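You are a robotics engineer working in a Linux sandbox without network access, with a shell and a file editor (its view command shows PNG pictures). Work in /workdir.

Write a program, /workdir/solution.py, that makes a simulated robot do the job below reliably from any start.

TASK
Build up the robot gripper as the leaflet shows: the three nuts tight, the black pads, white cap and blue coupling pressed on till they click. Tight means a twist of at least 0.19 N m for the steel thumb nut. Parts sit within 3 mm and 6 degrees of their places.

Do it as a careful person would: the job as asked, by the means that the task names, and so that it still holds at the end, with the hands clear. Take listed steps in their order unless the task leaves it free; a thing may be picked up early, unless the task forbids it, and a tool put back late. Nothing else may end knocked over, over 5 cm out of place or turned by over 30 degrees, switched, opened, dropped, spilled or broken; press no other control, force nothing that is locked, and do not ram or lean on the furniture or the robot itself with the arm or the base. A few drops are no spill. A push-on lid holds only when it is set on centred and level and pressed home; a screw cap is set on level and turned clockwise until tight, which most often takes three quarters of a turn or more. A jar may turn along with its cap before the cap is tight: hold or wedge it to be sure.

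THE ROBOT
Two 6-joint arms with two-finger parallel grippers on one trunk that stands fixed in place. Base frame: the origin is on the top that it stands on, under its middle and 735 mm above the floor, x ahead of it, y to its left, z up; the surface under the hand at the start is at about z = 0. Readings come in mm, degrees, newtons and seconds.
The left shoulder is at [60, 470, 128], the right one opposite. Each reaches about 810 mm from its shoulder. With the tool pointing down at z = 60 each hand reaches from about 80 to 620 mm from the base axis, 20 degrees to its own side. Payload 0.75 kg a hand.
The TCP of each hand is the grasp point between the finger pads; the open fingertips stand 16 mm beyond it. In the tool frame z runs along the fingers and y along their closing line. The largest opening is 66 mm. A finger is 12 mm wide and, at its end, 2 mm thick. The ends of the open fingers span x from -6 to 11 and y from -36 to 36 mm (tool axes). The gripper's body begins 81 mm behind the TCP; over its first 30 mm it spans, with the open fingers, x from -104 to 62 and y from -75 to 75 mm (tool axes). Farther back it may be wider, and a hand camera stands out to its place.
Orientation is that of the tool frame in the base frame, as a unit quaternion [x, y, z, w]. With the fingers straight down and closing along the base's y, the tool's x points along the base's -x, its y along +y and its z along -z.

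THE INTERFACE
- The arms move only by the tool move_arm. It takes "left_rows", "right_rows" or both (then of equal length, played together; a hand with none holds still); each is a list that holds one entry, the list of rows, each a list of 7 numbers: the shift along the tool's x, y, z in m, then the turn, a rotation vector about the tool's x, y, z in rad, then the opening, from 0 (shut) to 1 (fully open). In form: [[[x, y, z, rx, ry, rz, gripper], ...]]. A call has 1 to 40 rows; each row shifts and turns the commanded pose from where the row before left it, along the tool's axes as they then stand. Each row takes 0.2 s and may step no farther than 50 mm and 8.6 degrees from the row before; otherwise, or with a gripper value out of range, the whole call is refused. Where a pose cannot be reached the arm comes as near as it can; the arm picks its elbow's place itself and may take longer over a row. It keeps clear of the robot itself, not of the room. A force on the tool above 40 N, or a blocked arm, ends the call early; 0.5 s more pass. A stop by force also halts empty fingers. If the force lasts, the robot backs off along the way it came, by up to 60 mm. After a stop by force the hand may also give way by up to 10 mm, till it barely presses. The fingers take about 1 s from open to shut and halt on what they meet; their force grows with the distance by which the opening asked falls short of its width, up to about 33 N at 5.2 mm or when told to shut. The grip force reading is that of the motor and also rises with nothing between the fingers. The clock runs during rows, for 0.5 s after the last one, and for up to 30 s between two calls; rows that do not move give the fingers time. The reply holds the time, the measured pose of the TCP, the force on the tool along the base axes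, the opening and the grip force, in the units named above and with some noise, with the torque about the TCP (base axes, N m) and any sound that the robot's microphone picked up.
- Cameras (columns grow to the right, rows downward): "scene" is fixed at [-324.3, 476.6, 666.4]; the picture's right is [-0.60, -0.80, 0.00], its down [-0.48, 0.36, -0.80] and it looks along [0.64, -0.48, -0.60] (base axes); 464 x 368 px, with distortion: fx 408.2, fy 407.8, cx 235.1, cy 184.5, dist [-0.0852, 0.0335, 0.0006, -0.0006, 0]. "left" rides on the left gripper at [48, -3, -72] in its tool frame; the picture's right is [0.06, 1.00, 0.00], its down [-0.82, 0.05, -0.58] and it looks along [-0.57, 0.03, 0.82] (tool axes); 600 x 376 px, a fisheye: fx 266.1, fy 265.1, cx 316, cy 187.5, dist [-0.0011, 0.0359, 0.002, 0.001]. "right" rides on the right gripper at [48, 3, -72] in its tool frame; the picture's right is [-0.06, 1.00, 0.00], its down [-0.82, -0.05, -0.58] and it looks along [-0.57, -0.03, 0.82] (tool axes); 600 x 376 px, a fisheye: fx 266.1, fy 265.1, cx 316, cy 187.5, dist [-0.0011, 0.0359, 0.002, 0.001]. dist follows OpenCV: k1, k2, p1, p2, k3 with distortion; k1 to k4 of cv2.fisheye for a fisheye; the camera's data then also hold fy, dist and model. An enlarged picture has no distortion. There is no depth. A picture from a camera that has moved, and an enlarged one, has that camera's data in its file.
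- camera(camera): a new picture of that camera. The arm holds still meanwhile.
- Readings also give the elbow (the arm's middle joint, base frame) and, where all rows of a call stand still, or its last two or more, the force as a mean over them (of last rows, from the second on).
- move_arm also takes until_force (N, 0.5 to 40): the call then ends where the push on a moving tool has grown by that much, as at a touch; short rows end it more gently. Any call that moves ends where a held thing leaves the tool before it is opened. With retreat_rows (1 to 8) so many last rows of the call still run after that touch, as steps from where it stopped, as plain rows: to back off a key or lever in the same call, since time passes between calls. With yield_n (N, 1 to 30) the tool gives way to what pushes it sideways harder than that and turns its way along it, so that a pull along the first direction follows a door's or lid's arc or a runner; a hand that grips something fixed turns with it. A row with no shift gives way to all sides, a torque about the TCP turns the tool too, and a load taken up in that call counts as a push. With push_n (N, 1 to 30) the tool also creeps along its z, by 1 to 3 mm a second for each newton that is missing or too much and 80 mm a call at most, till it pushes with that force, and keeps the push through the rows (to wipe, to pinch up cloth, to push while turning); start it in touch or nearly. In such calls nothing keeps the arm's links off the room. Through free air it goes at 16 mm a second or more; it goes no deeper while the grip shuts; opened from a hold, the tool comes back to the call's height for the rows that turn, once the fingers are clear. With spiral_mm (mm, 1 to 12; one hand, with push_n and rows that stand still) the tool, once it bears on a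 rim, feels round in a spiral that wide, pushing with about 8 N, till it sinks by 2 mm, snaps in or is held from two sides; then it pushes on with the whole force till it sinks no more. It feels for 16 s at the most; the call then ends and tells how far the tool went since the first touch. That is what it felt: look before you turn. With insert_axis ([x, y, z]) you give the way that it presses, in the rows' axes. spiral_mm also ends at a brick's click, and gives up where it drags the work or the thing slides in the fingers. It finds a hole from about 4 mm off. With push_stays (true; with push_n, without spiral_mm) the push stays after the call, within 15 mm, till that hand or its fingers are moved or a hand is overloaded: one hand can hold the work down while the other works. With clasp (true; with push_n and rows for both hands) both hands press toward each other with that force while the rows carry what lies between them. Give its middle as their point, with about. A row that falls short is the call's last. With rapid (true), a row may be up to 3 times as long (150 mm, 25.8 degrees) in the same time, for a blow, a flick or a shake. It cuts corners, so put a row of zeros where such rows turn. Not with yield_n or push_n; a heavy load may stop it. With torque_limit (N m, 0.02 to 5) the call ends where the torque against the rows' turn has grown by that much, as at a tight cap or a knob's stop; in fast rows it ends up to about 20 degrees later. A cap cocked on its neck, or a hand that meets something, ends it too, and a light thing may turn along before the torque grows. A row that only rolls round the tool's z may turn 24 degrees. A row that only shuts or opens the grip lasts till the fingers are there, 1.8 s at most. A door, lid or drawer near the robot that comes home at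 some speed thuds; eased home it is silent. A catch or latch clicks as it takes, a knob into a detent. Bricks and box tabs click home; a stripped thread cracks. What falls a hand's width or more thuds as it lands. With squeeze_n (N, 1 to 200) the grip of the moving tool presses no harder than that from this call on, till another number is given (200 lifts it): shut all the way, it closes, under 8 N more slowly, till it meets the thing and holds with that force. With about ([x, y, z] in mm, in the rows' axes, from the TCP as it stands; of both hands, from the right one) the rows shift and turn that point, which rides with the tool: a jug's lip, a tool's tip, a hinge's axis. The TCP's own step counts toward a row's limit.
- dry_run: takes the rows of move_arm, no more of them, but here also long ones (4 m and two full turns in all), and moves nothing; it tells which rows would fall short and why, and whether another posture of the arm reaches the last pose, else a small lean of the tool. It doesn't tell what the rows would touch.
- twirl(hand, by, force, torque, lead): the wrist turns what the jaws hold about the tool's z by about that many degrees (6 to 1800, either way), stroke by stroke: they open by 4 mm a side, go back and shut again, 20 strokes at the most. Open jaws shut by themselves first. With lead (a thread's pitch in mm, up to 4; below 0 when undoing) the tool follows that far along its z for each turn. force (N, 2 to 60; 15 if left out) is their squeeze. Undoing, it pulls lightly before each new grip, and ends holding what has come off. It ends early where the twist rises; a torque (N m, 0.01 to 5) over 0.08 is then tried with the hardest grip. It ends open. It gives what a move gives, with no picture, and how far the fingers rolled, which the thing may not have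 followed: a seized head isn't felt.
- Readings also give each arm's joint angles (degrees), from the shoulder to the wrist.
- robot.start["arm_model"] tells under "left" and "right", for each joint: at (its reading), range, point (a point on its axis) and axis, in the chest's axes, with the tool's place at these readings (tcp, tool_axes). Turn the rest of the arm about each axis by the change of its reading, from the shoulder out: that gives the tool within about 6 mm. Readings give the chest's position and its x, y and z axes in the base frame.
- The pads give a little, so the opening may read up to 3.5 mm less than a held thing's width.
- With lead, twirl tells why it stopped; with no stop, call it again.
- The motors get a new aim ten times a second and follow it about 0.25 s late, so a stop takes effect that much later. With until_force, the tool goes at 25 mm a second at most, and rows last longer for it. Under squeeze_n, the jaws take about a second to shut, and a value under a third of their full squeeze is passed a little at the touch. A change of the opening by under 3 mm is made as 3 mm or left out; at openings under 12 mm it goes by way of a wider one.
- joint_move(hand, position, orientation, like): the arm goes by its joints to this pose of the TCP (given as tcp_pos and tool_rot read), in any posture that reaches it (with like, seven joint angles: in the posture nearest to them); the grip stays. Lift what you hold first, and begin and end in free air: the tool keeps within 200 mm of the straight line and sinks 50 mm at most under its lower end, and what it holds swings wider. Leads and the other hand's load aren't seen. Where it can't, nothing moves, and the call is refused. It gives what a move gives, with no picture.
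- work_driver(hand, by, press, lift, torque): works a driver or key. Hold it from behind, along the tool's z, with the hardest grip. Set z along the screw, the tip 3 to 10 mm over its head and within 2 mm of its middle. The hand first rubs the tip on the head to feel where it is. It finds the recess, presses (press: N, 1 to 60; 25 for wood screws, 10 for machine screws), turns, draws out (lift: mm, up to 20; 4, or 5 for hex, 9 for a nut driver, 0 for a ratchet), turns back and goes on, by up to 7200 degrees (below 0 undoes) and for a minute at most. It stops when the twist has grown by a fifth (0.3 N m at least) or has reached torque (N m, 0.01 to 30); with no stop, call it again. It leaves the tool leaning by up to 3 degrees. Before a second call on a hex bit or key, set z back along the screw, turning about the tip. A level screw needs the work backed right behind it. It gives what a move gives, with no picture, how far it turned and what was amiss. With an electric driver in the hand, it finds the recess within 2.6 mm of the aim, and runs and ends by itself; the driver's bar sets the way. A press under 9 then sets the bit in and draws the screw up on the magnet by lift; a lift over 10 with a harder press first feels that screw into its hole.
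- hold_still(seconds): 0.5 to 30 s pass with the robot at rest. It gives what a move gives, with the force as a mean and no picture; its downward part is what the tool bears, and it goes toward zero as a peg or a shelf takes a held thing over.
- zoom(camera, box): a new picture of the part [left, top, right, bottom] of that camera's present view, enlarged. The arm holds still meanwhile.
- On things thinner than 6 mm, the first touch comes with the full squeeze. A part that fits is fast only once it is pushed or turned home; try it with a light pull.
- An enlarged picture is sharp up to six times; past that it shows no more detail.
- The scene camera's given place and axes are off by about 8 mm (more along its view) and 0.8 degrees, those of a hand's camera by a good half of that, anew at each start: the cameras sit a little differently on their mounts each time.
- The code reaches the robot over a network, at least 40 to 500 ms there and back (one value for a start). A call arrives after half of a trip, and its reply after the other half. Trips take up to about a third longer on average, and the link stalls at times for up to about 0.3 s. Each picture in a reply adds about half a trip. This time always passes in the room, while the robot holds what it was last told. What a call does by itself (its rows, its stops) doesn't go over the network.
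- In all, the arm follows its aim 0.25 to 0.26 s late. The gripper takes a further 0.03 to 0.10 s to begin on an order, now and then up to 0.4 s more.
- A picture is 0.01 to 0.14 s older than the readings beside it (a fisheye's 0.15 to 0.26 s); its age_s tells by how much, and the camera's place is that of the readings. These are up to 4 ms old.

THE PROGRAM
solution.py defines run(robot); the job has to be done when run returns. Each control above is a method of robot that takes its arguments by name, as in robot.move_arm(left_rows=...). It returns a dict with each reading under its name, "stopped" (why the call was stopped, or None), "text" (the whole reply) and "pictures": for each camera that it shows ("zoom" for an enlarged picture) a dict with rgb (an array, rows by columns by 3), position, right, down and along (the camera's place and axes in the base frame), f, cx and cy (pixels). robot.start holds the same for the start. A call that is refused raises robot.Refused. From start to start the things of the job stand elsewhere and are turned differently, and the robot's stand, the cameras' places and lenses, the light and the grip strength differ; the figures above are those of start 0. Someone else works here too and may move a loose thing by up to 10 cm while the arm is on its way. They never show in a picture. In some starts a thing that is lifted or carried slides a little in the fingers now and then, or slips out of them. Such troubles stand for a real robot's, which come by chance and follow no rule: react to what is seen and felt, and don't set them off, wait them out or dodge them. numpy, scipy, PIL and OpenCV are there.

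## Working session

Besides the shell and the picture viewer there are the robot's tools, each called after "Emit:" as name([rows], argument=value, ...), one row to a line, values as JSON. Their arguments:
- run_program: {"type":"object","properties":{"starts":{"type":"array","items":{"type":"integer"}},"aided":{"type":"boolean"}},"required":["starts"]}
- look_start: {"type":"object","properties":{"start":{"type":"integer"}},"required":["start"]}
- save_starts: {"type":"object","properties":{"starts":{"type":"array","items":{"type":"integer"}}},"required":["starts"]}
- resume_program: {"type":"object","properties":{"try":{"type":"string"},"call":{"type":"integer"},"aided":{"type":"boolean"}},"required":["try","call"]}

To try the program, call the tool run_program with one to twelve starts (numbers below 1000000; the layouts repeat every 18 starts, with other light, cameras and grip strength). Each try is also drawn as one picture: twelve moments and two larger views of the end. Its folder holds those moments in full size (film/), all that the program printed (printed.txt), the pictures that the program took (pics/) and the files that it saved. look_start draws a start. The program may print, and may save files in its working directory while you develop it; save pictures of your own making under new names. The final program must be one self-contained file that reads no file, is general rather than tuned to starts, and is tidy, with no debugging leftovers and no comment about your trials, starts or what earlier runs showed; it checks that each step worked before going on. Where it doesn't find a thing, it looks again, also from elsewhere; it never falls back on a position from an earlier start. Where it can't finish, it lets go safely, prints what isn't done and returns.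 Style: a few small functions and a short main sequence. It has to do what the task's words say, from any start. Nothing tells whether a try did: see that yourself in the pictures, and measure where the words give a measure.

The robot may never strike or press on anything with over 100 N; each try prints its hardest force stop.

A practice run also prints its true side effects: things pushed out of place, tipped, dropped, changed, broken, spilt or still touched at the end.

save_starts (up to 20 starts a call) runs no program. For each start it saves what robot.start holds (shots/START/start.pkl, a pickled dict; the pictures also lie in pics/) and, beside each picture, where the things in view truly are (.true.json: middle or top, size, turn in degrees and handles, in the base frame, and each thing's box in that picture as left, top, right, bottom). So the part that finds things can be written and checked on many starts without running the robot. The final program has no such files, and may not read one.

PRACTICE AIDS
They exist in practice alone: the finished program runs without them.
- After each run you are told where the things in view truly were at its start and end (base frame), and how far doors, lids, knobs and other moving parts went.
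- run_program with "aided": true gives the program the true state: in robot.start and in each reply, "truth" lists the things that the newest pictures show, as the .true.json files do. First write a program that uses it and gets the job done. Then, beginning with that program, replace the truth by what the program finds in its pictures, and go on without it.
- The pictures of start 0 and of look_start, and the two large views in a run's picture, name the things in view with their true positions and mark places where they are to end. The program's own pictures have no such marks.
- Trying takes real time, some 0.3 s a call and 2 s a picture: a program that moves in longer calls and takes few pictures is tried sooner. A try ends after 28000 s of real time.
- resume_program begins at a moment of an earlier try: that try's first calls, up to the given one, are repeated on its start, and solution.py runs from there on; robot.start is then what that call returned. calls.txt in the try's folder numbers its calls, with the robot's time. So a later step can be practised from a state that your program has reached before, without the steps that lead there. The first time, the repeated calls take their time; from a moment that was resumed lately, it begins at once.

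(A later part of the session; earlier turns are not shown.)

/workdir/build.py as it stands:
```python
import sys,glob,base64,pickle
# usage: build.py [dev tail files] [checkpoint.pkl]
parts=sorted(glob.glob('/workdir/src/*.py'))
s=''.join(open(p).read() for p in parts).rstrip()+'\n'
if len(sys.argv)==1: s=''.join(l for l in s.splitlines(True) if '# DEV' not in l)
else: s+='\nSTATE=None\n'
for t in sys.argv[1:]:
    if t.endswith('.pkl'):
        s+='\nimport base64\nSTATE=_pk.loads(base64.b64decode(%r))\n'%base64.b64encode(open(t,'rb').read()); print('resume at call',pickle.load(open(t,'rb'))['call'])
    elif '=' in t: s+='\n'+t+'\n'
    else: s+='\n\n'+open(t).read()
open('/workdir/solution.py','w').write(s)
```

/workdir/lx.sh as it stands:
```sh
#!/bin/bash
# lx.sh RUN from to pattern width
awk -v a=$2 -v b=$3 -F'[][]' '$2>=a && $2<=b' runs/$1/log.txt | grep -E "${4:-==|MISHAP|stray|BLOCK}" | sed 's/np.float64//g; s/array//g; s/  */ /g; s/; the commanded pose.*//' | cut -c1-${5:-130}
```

```bash
cd /workdir && cat src/m_main.py; cat log.py; cat sum.sh
```

```text
# ---------------------------------------------------------------- the job

def get_bearings(scene):
    """Find the body, calibrate the arms on it and find the parts; tells whether that has worked."""
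    views = survey(scene)
    for arm in scene.arms:
        learn_wood(arm, views)
    if not (find_body(scene, views) or find_body(scene, survey(scene, 60))) or not (calibrate(scene) or calibrate(scene)):
        return False
    for view in views:
        view.place()
    mark_boards(scene, views)
    mark_leaflets(scene, views)
    for view in views:
        take_in(scene, view)
    say([sum(th.kind is k for th in scene.things) for k in KINDS])  # DEV
    return True


def seek(scene, kind, offset):
    """Look afresh and closely at the things that are in doubt, then at the whole table and at what stands on it."""
    doubtful = [t for t in scene.things if t.loose and t.kind in (None, kind)]
    scene.things = [t for t in scene.things if t.kind is not kind]
    for thing in sorted(doubtful, key=lambda t: distance(t.pose, scene.body.pose)):
        arm = min(scene.arms, key=lambda arm: np.linalg.norm(shoulder(arm.side) - middle_of(thing)))
        seen = look_over(scene, arm, middle_of(thing), (170, 210, 260), 80)
        if any(t.kind is kind for t in seen) and choose(scene, open_seats(scene, kind)):
            return
    for view in survey(scene, offset):
        take_in(scene, view)
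    look_for_stray(scene, kind, np.zeros(3), np.inf)


def build_in(scene, arm, seat, stand):
    """Set the held part in its seat, screw it down or press it home, and let go."""
    insert(scene, arm, seat, stand.part)
    checkpoint(scene, f'{len(scene.built)}i', seat=seat.name, stand=tuple(stand))  # DEV
    arm.kind, scene.filled = None, seat
    if seat.kind is NUT:
        screw_down(scene, arm, seat, seat.rest)
    if seat.kind in PRESSED:
        click_in(arm)
    let_go(scene, arm, stand.opening)


def secure(scene, arm, seat):
    """Look at the part left in a seat: note it as built in, bring it home, or count it among the loose ones again."""
    view, height = examine(scene, arm, seat)
    if height is not None and not arm.home and seat.kind in (NUT, *PRESSED):
        return screw_again(scene, arm, seat, height) if seat.kind is NUT else press_on_top(scene, arm, seat)
    scene.filled = None
    if height is None:
        raise Mishap("the part does not show in its seat")
    if arm.home or height < 4:
        record(scene, seat, view)
        checkpoint(scene, len(scene.built))  # DEV
    else:
        scene.things.append(Thing(seat.kind.shape, seat_pose(scene, seat) @ shift(z=height), seat.kind, True))


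def carry_out(scene, job):
    thing = sight_part(scene, job)
    as_expected = np.abs((thing.pose @ thing.kind.alike - job.thing.pose)[:, 2, 2]).min() < 0.7
    way = (job.seat or as_expected) and plan(scene, thing, job.seat, job.goals, [job.arm])
    say('    seen', round(thing.score, 2), middle_of(thing), describe(way))  # DEV
    if way:
        pick(scene, thing, way)
        check_hold(scene, job.arm, way.put.part)
        checkpoint(scene, f'{len(scene.built)}h', seat=job.seat and job.seat.name, stand=tuple(way.put))  # DEV
        if job.seat:
            build_in(scene, job.arm, job.seat, way.put)
        else:
            lay_down(scene, job.arm, way.put)


def recover(scene, kind, spot):
    """Get the busy hand empty and clear, and look round the spot where its part was last."""
    arm = scene.busy
    if arm.kind and arm.width < 3:
        arm.kind, arm.home, spot = None, False, (arm.pose @ arm.held)[:3, 3] * [1, 1, 0]
        under = [seat for seat in open_seats(scene, kind) if np.hypot(*(seat_pose(scene, seat)[:3, 3] - spot)[:2]) < 8]
        scene.filled = under[0] if under else None
    if arm.kind:
        arm.rise(30, upward(arm.aim))
        put_aside(scene, arm)
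    else:
        let_go(scene, arm, arm.opening or arm.width + 12)
    if not scene.filled:
        arm.opening = FULL
        look_over(scene, arm, spot, (300, 340), 170)
        look_for_stray(scene, kind, spot, 170)


def do_step(scene, kind):
    """Build in all parts of a kind; tells whether that has worked."""
    spot, scene.setbacks = None, []
    for attempt in range(28):
        seats = open_seats(scene, kind)
        if not seats:
            return True
        if len(scene.built) >= UNTIL: return False  # DEV
        try:
            if spot is not None:
                recover(scene, kind, spot)
            job, spot = None if scene.filled else choose(scene, seats), None
            if scene.filled:
                secure(scene, scene.busy, scene.filled)
            elif job:
                say('==', kind.name, job.seat and job.seat.name, job.arm.side, round(job.cost), middle_of(job.thing))  # DEV
                spot = middle_of(job.thing)
                carry_out(scene, job)
                spot = None
                if not job.seat: checkpoint(scene, f'{len(scene.built)}s')  # DEV
            else:
                seek(scene, kind, 50 * np.sin(2.0 * attempt))
        except Mishap as mishap:
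            say('MISHAP', mishap)  # DEV
            scene.setbacks.append(scene.busy.pose)
            spot = scene.busy.pose[:3, 3] * [1, 1, 0] if spot is None else spot
    return False


def run(robot):
    robot = Spy(robot)  # DEV
    scene = Scene([Arm(robot, side) for side in SIGN])
    if resumed(scene): all(do_step(scene, kind) for kind in KINDS)  # DEV
    with contextlib.suppress(Mishap):
        if STATE: raise Mishap  # DEV
        if get_bearings(scene):
            checkpoint(scene, 0)  # DEV
            all(do_step(scene, kind) for kind in KINDS)
    for arm in scene.arms:
        with contextlib.suppress(Mishap):
            if arm.kind:
                put_aside(scene, arm)
            scene.travel(arm, PARKED)
    missing = [seat.name for seat in SEATS if seat.name not in scene.built]
    print("Not done: " + ", ".join(missing) if missing else "The gripper is built up.")


# ---- development only
import pickle as _pk, time as _time
np.set_printoptions(precision=2, suppress=True, linewidth=220)
_LOG=open('log.txt','w',buffering=1); _SHOTS=[]; _N=[0]; _TRUTH=[None]
def say(*a): print(f'[{_N[0]}]',*a,file=_LOG)
class Spy:
    def __init__(s,r): s._r=r; s.count=0; s.start=r.start; s.Refused=r.Refused
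    def __getattr__(s,n):
        f=getattr(s._r,n)
        def g(**k):
            _N[0]+=1; s.count+=1
            if s.count>LIMIT: raise SystemExit('call limit')
            r=f(**k)
            if r.get('truth'): _TRUTH[0]=r['truth']
            if r.get('stopped'): say('STOP',n,r['stopped'],r.get('t'))
            for l in r.get('text','').splitlines():
                if not l.startswith(('t:','left_','right_','chest','stopped','stops so far')) and 'joints allow' not in l and n not in('zoom','camera'): say('TEXT',l)
            return r
        return g
_init=View.__init__
def _spy_init(self,picture,arm):
    _init(self,picture,arm); self.n=_N[0]
    _SHOTS.append(dict({k:v for k,v in picture.items() if k!='rgb'},n=_N[0],side=arm.side,read=self.read,width=arm.width,errors=arm.errors.copy(),wood=getattr(arm,'wood',None)))
    _pk.dump(_SHOTS,open('shots.pkl','wb'))
View.__init__=_spy_init
def describe(p): return p and f"{p.arm.side} cost {p.cost:.0f} g{p.grasp.cost:.0f} w{p.grasp.width} take {p.take.cost:.0f} tilt {angle_between((p.take.part@p.grasp.tool)[:3,2],[0,0,-1]):.0f} open {p.take.opening-p.grasp.width:.0f} put {p.put.cost:.0f} tilt {angle_between((p.put.part@p.grasp.tool)[:3,2],[0,0,-1]):.0f} open {p.put.opening-p.grasp.width:.0f}"
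def checkpoint(scene,tag,**more):
    st=dict(call=_N[0],busy=scene.busy and scene.busy.side,built=scene.built,body=scene.body.pose,more=more,
      arms={a.side:dict(mountings=a.mountings[-40:],errors=a.errors,slack=a.slack,lead=a.lead,edge=a.edge,command=a.command,opening=a.opening,aimed=a.aimed,wood=a.wood,home=a.home,adrift=a.adrift,held=a.held,kind=a.kind and KINDS.index(a.kind),lens=dict({k:a.lens[k] for k in('f','cx','cy')},shape=a.lens['rgb'].shape)) for a in scene.arms},
      things=[(t.kind and KINDS.index(t.kind),None if t.kind else t.shape.corners,len(t.shape.points),t.pose,t.loose,t.score) for t in scene.things if t is not scene.body])
    _pk.dump(st,open(f'ck_{tag}.pkl','wb')); say('CHECKPOINT',tag,'t',scene.arms[0].reply['t'],scene.arms[1].reply['t'],'cpu',round(_time.process_time()),"mem",_mem(),_time.strftime("%H:%M:%S"))
def restore(scene,st):
    _N[0]=st['call']; scene.body=Thing(body_shape(),st['body']); scene.things=[scene.body]
    for a in scene.arms:
        d=dict(st['arms'][a.side]); d['lens']=dict(d['lens'],rgb=np.zeros(d['lens']['shape'],np.uint8)); a.__dict__.update(d); a.kind=None if d['kind'] is None else KINDS[d['kind']]
        if a.side==st['busy']: scene.busy=a
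    for kind,corners,n,pose,loose,score in st['things']:
        k=None if kind is None else KINDS[kind]; sh=k.shape if k else cork_shape() if n else Shape()
        if not k and not n: [sh.hull(c) for c in corners]
        scene.things.append(Thing(sh,pose,k,loose)); scene.things[-1].score=score
    scene.built=st['built']; assemble(scene)
    return st['more']
UNTIL=99; LIMIT=2500
def resumed(scene):
    if not STATE: return False
    more=restore(scene,STATE)
    if more: go_on(scene,more)
    return True
def go_on(scene,more):
    arm=scene.busy; stand=Stand(*more['stand']); seat=next((s for s in SEATS if s.name==more['seat']),None)
    if not seat: return lay_down(scene,arm,stand)
    global insert
    old=insert
    if height_over(scene,arm,seat)<seat.entry and distance(arm.pose@arm.held,seat_pose(scene,seat))<30: insert=lambda *a:0
    try: build_in(scene,arm,seat,stand)
    finally: insert=old
#!/bin/bash
for r in "$@"; do f=$r/log.txt
echo "$(basename $r) snaps $(grep -c 'heard.*snap' $f) pops $(grep -c 'heard.*pop' $f) thud $(grep -c 'thud' $f) crack $(grep -c crack $f) blocked $(grep -c BLOCKED $f) detours $(grep -c '== .* None' $f) twists $(grep twist $f | sed 's/.*twist [0-9]* \[[^]]*\] //' | awk '$1>0.12{printf "%s ",$1}')"
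grep -E "MISHAP|STOP" $f | cut -c1-110 | sed 's/^/      /'; done
```

```bash
cd /workdir && python3 build.py && wc -l solution.py && awk 'length>120' solution.py | wc -l && awk 'length>130' solution.py | cut -c1-160 && grep -nE "say\(|checkpoint|view\.n\b|view\.last|UNTIL|STATE|DEV" solution.py | cut -c1-160; ls runs/039_start66 | head -20; sed -n 905,920p runs/039_start66/calls.txt | cut -c1-220
```

```text
1899 solution.py
34
                tries = [fit([view], scene.body.shape, shift(*middle) @ rz(yaw), [12, 12, 8, 2, 2, 12]) for yaw in range(0, 120, 30)]
                pose, score = max((fit([view], scene.body.shape, pose @ rz(yaw), [1] * 6) for yaw in (0, 120, 240)), key=lambda t: t[1])[:2]
                pose, score, _ = max((fit([view], scene.body.shape, scene.body.pose, sigma * k) for k in (0.4, 1)), key=lambda t: t[1])
            found += [settle(view, patch, kind, pose, 1.5) for score, kind, pose in sorted(rough, key=lambda g: -g[0])[:4] if score]
            pose, score, _ = fit([view], other.kind.shape, scene.body.pose @ scene.built[other.name], [0.7, 0.7, 0.1, 0.1, 0.1, 2])
calls.txt
ck_0.pkl
ck_0h.pkl
ck_0i.pkl
ck_1.pkl
ck_10.pkl
ck_10h.pkl
ck_10i.pkl
ck_11.pkl
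ck_11h.pkl
ck_11i.pkl
ck_12.pkl
ck_12h.pkl
ck_12i.pkl
ck_13.pkl
ck_13h.pkl
ck_13i.pkl
ck_14.pkl
ck_14h.pkl
ck_14i.pkl
905 1754.4 s move_arm
906 1754.4 s zoom
907 1763.2 s move_arm
908 1765.1 s move_arm
909 1765.2 s zoom
910 1767.8 s move_arm
911 1770.0 s move_arm
912 1771.5 s move_arm
913 1772.5 s move_arm
914 1773.5 s move_arm
915 1774.4 s move_arm
916 1776.0 s move_arm
917 1780.2 s move_arm
918 1781.0 s joint_move
919 1781.1 s zoom
920 1791.1 s move_arm
```

```bash
cd /workdir && ./lx.sh runs/039_start66 895 930 "." 200
```

```text
awk: fatal: cannot open file `runs/runs/039_start66/log.txt' for reading: No such file or directory
```

```bash
cd /workdir && cat lx.sh; ./lx.sh 039_start66 895 935 "." 200; ls runs/039_start66 | grep -v ck_
```

```text
#!/bin/bash
# lx.sh RUN from to pattern width
awk -v a=$2 -v b=$3 -F'[][]' '$2>=a && $2<=b' runs/$1/log.txt | grep -E "${4:-==|MISHAP|stray|BLOCK}" | sed 's/np.float64//g; s/array//g; s/  */ /g; s/; the commanded pose.*//' | cut -c1-${5:-130}
[895] body [ 0.28 0.27 0.26 -0.09 0.05 0.01] 0.82
[895] off [-0.14 0.23 4.41 0.18 0.97 -0.2 ]
[896] lower 15.6 [-0.71 0.21 15.38 0.25 0.91] [-1.0, 2.3, 1.5] False
[897] lower 11.6 [-0.48 -0.05 11.59 0.2 0.92] [0.8, -1.1, 2.6] False
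[898] lower 7.6 [-0.9 -0.04 8.54 0.27 0.79] [-1.9, 2.5, 2.1] False
[899] lower 3.6 [-0.95 0.06 4.33 0.27 0.79] [-1.0, 1.8, 3.6] False
[900] lower -1.5 [-0.73 -0.22 0.05 0.19 0.83] [2.0, -2.2, 9.0] False
[900] CHECKPOINT 13i t 1734.5 1692.0 cpu 170 mem 219 06:11:02
[903] body [-0.39 -0.07 0.46 -0.18 0.04 0.03] 0.84
[903] inspect [ 0. -0.15 0.5 0.16 -0.52 -0.58] 0.87 0.92 31
[903] record spring [ 0.1 -0.48 -0. -0. 0. 0. ] 0.68
[903] record yellow star [-0.38 -0.22 0.01 0. -0. -0.45] 0.89
[903] CHECKPOINT 14 t 1737.9 1692.0 cpu 171 mem 219 06:11:09
[903] == blue coupling blue coupling right 135 [ 181.57 -112.49 7.86]
[906] patch 906 [ 179. -112.] 519 blue coupling 0.67 1.0 ((0.83), 0.8, 1.0)
[906] patch 906 [ 234. -104.] 180 white cap 0.79 0.64 ((0.85), 1.82, 1.0)
[906] seen 0.79 [ 180.24 -112.83 8.82] right cost 123 g10 w16 take 50 tilt 30 open 12 put 63 tilt 60 open 12
[908] reach [-0.65 -0.75 -0.36] 0.13
[909] closer 0.89 [-0.56 -0.08 0.52 -0.15 -0.02 -0.27] z 0.6 up [-0. -0. 1.]
[910] reach [-0.78 -1.02 0.54] 0.23
[911] reach [-0.72 -0.45 -0.87] 0.16
[914] STOP move_arm stopped in row 2 (right hand): the force on the tool passed its limit at 44 N (the readings are from after the stop)
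[914] MISHAP stopped in row 2 (right hand): the force on the tool passed its limit at 44 N (the readings are from after the stop)
[919] patch 919 [ 237. -107.] 445 white cap 0.92 1.0 ((0.95), 1.92, 1.0)
[919] patch 919 [ 180. -112.] 581 blue coupling 0.63 1.0 ((0.81), 0.79, 1.0)
[919] == blue coupling blue coupling right 137 [ 180.24 -112.83 8.82]
[921] patch 921 [ 236. -107.] 591 white cap 0.82 1.0 ((0.96), 1.91, 1.0)
[921] patch 921 [ 180. -112.] 527 blue coupling 0.69 1.0 ((0.85), 0.81, 1.0)
[921] seen 0.81 [ 180.56 -112.59 8.86] right cost 137 g27 w16 take 46 tilt 33 open 12 put 64 tilt 60 open 12
[924] reach [-0.24 -1.29 -1.82] 0.46
[925] closer 0.71 [ 0.19 0.54 0.77 -0.02 0.06 0.03] z 0.5 up [-0.17 -0.2 0.97]
[926] reach [-0.21 -1.33 -1.17] 0.49
[927] reach [-0.63 -1.13 -0.87] 0.35
[928] reach [-0.29 -0.2 -0.24] 0.16
[930] shut 15.0 of 16 27.7 off [ 0.06 0.62 -0.02]
[932] held [(([ 0.08, 0.26, 0.1 , -0.06, 0.67, -0.02]), 0.71), (([ 0.41, 0.22, -0.35, -0.05, 1.08, -0.08]), 0.76)]
[932] CHECKPOINT 14h t 1750.1 1815.3 cpu 190 mem 219 06:12:54
[934] reach [ 1.17 -0.05 -0.17] 0.29
[935] held [(([ 0.51, 0.05, -0.62, -0.03, 0.04, 0.02]), 0.81), (([ 0.56, 0.05, -0.72, -0.03, 0.01, 0. ]), 0.81)]
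calls.txt
film
film.png
log.txt
pics
printed.txt
shots.pkl
solution.py
```

```bash
cd /workdir && cat ed.py; for f in src/*.py; do grep -v '# DEV' $f | awk -v f=$(basename $f) 'length>120{print f": "$0}'; done
```

```text
import re
def _p(f):
    f=f if f.endswith('.py') else f+'.py'
    return '/workdir/'+(f if '/' in f or f in('log.py',) else 'src/'+f)
def sub(f,a,b,n=1):
    f=_p(f); s=open(f).read(); assert a in s,(f,a); open(f,'w').write(s.replace(a,b,n))
def fun(f,name,new):
    """replace a top-level def or a method"""
    f=_p(f); s=open(f).read(); m=re.search(r'^def '+name+r'\(.*?(?=^\S|\Z)',s,re.S|re.M)
    if m: s=s[:m.start()]+(new.strip('\n')+'\n\n\n' if new else '')+s[m.end():]
    else:
        m=re.search(r'^    def '+name+r'\(.*?\n(?=\n+ {0,4}\S|\n*\Z)',s,re.S|re.M); assert m,name
        s=s[:m.start()]+(new.strip('\n')+'\n' if new else '')+s[m.end()+(not new):]
    open(f,'w').write(s)
d_kin.py:                                          (8.47, width / 2 + 1.75, 16.85), (-7.93, width / 2 + 1.85, -5.15)]) * [1, side, 1]
d_kin.py:     for xs, ys, zs in (((-22, 22), np.linspace(-75, 75, 11), (-72, -111)), ((36, 50, 62), (-12, 0, 12), (-62, -78, -95)),
d_kin.py:                        (np.linspace(-104, -30, 6), (-24, 0, 24), (-83, -125)), ((-35, 35), (-35, 35), (-140, -170, -200))):
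e_parts.py: SEATS = [Seat(kind.name + ("" if slot is None else f" {slot + 1}"), kind, slot, rz(120 * (slot or 0)) @ pose, entry, rest)
f_arm.py:         """Pass through joint postures, leading each joint over its dead band; tells whether the torque limit ended that."""
f_arm.py:             self.slack, self.edge = np.where(turns, -self.slack, self.slack), np.where(turns | (onward > 0), q, self.edge)
f_arm.py:             self.command = forward(self.side, np.clip(q - self.errors[:6] + self.lead + self.slack, LOWEST - 3.5, HIGHEST + 3.5))
f_arm.py:         The tool rights itself a little on the way down, so that every joint ends up on the same side of its dead band."""
h_calib.py:                 tries = [fit([view], scene.body.shape, shift(*middle) @ rz(yaw), [12, 12, 8, 2, 2, 12]) for yaw in range(0, 120, 30)]
h_calib.py:                 pose, score = max((fit([view], scene.body.shape, pose @ rz(yaw), [1] * 6) for yaw in (0, 120, 240)), key=lambda t: t[1])[:2]
h_calib.py:         gaps = [six_of(body @ forward(arm.side, read + errors[arm][:6]) @ MOUNT[arm.side] @ nudge(errors[arm][6:]) @ seen)
h_calib.py:             way = vantage(scene, arm, middle, far, [lean, lean * 0.7, lean - 12], outward + heading + np.array([0, -15, 15]))
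h_calib.py:                 pose, score, _ = max((fit([view], scene.body.shape, scene.body.pose, sigma * k) for k in (0.4, 1)), key=lambda t: t[1])
i_find.py:             found, score, _ = max((fit([view], cork_shape(), pose @ rz(half), [7, 7, 1, 0.3, 0.3, 4]) for half in (0, 180)),
i_find.py:     if own.sum() < max(20, kind.fill * inside.sum()) or kind.colour == GREY and (colours(view)[inside] == GOLD).mean() > 0.3:
i_find.py:     return match([view], kind.shape, pose) * (0.4 + 0.6 * covered) * (1 if kind.shade[0] <= shade <= kind.shade[1] else 0.6)
i_find.py:     """How surely a patch shows a part, its kind and its pose: as a known thing, else in the usual ways to lie, else in any."""
i_find.py:             rough = [(likeness(view, kind, pose, patch) ** 0.3 * score, kind, pose) for kind in kinds if kind.colour == colour
i_find.py:             found += [settle(view, patch, kind, pose, 1.5) for score, kind, pose in sorted(rough, key=lambda g: -g[0])[:4] if score]
i_find.py:                 thing.score = (score - doubt) * min(1.0, 0.1 + in_sight(view, thing)) + 0.12 * (distance(view.pose, pose) < NEAR)
i_find.py:         p.shape.gaps(apply(inv(p.pose) @ q.pose, [c.mean(0) for c in q.shape.corners])).min() < 1 for p, q in ((a, b), (b, a)))
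i_strays.py:     tries = sorted(((score * min(colour_share(view, kind, pose), kind.fill), pose) for score, pose in tries), key=lambda t: -t[0])
i_strays.py:     """If a part is missing, look for it on the body, the kit's board and the arms' plates, where these are that near a spot."""
i_strays.py:         if sum(t.kind is kind for t in scene.things) < len(open_seats(scene, kind)) and distance(host.pose, shift(*spot)) < far:
j_plan.py:         awkward = 0.06 * np.abs(q[:, 3]) + 0.01 * np.abs(q[:, 5]) + np.maximum(10 - spare, 0) + np.maximum(48 - q[:, 2], 0)
j_plan.py:     """The cheapest way to take a part (where it is, or at one of the starts) to one of the goals in one grasp, or None."""
j_plan.py:         poses = np.array([spot @ rz(yaw) @ rest for spot in free_spots(scene, arm, [thing]) for yaw in range(0, 360, 20)])
j_plan.py:     things = sorted((t for t in scene.things if t.kind is seats[0].kind), key=lambda t: distance(t.pose, scene.body.pose))
k_handle.py:         if score > 0.55 and evidence(view, kind.shape, other) > max(evidence(view, kind.shape, t[0]) for t in (near, far)) + 5:
k_handle.py:     """Look for a part at these heights over its seat; gives the view, how well that shows it, and how high it stands."""
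k_handle.py:     pose, score, _ = max((fit([view], kind.shape, place @ shift(z=height), [0.6, 0.6, 3, 1, 1, 2]) for height in heights),
k_handle.py:             pose, score, _ = fit([view], other.kind.shape, scene.body.pose @ scene.built[other.name], [0.7, 0.7, 0.1, 0.1, 0.1, 2])
l_fasten.py:     """Turn the held nut on step by step till it is tight, the fingers slip or the stroke ends; gives the best steady twist."""
m_main.py:     if not (find_body(scene, views) or find_body(scene, survey(scene, 60))) or not (calibrate(scene) or calibrate(scene)):
```

```bash
cd /workdir && cp -r src src_bak10 && grep -n "fit(" src/*.py | cut -c1-190; grep -n "told" src/*.py | cut -c1-120
```

```text
src/c_vision.py:176:def fit(views, shape, guess, sigma, frame=None):
src/h_calib.py:75:                tries = [fit([view], scene.body.shape, shift(*middle) @ rz(yaw), [12, 12, 8, 2, 2, 12]) for yaw in range(0, 120, 30)]
src/h_calib.py:77:                pose, score = max((fit([view], scene.body.shape, pose @ rz(yaw), [1] * 6) for yaw in (0, 120, 240)), key=lambda t: t[1])[:2]
src/h_calib.py:92:    def misfit(x):
src/h_calib.py:120:                pose, score, _ = max((fit([view], scene.body.shape, scene.body.pose, sigma * k) for k in (0.4, 1)), key=lambda t: t[1])
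src/h_calib.py:126:                    pose, score, _ = fit([view], fingertips(view.width), view.tool, [1, 1, 1.5, 0.05, 0.05, 0.5])
src/i_find.py:27:            found, score, _ = max((fit([view], cork_shape(), pose @ rz(half), [7, 7, 1, 0.3, 0.3, 4]) for half in (0, 180)),
src/i_find.py:46:            ys, (slope, x) = ys[front], np.polyfit(ys[front], xs[front], 1)
src/i_find.py:91:    pose = fit([view], kind.shape, pose, [sigma, sigma, 1.5, 0.4, 0.4, 5], level_frame(kind, pose))[0]
src/i_strays.py:57:            pose = fit(views, kind.shape, pose, [1.5, 1.5, 12, 10, 10, 6], frame)[0]
src/i_strays.py:58:            pose, score, _ = fit(views, kind.shape, pose, [1, 1, 2, 5, 5, 2], level_frame(kind, pose))
src/i_strays.py:77:            seen = fit(views[-1:], host.shape, host.pose, [3, 3, 2, 0.6, 0.6, 1])[0]
src/k_handle.py:26:    near, far = (fit([view], kind.shape, part, sigma * size, frame) for size in (1, [2, 2, 2, 1.5, 1.5, 2.3]))
src/k_handle.py:28:        other, score, _ = fit([view], kind.shape, part @ kind.flip, sigma * [1.5, 1.5, 1, 1, 1, 1], frame)
src/k_handle.py:85:    still = fit([view], arm.kind.shape, view.tool @ arm.held, [0.6, 0.3, 0.6, 0.7, 1.5, 0.7], pinch)
src/k_handle.py:86:    slid = max((fit([view], arm.kind.shape, pinch @ ry(swing) @ inv(PINCH) @ arm.held, [4, 0.5, 4, 1.5, 10, 1.5], pinch)
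src/k_handle.py:139:        pose, score, _ = fit([view], body.shape, level, np.array([1.5, 1.5, 1, 0.4, 0.4, 0.7]) * size)
src/k_handle.py:218:    pose, score, _ = max((fit([view], kind.shape, place @ shift(z=height), [0.6, 0.6, 3, 1, 1, 2]) for height in heights),
src/k_handle.py:244:            pose, score, _ = fit([view], other.kind.shape, scene.body.pose @ scene.built[other.name], [0.7, 0.7, 0.1, 0.1, 0.1, 2])
src/c_vision.py:9:        told = shift(*picture["position"])
src/c_vision.py:10:        told[:3, :3] = Rotation.from_matrix(np.transpose([picture[k] for k in ("right", "down", "alon
src/c_vision.py:11:        arm.mountings.append(six_of(inv(forward(arm.side, arm.read) @ MOUNT[arm.side]) @ told))
src/c_vision.py:12:        self.read = inverse(arm.side, told @ inv(MOUNT[arm.side] @ nudge(np.median(arm.mountings, axi
src/c_vision.py:160:    told = np.zeros((6, 6))
src/c_vision.py:170:            told = slope.T @ (slope * w[:, None])
src/c_vision.py:171:            step = np.linalg.solve(told + prior, slope.T @ (w * gaps) - prior @ so_far)
src/c_vision.py:173:    return pose, told
src/c_vision.py:184:    pose, told = polish(views, shape, search(views, shape, guess, spread), guess, spread)
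src/c_vision.py:185:    return pose, match(views, shape, pose), told
src/h_calib.py:28:    """Per pixel: its colour, told from the table's."""
```

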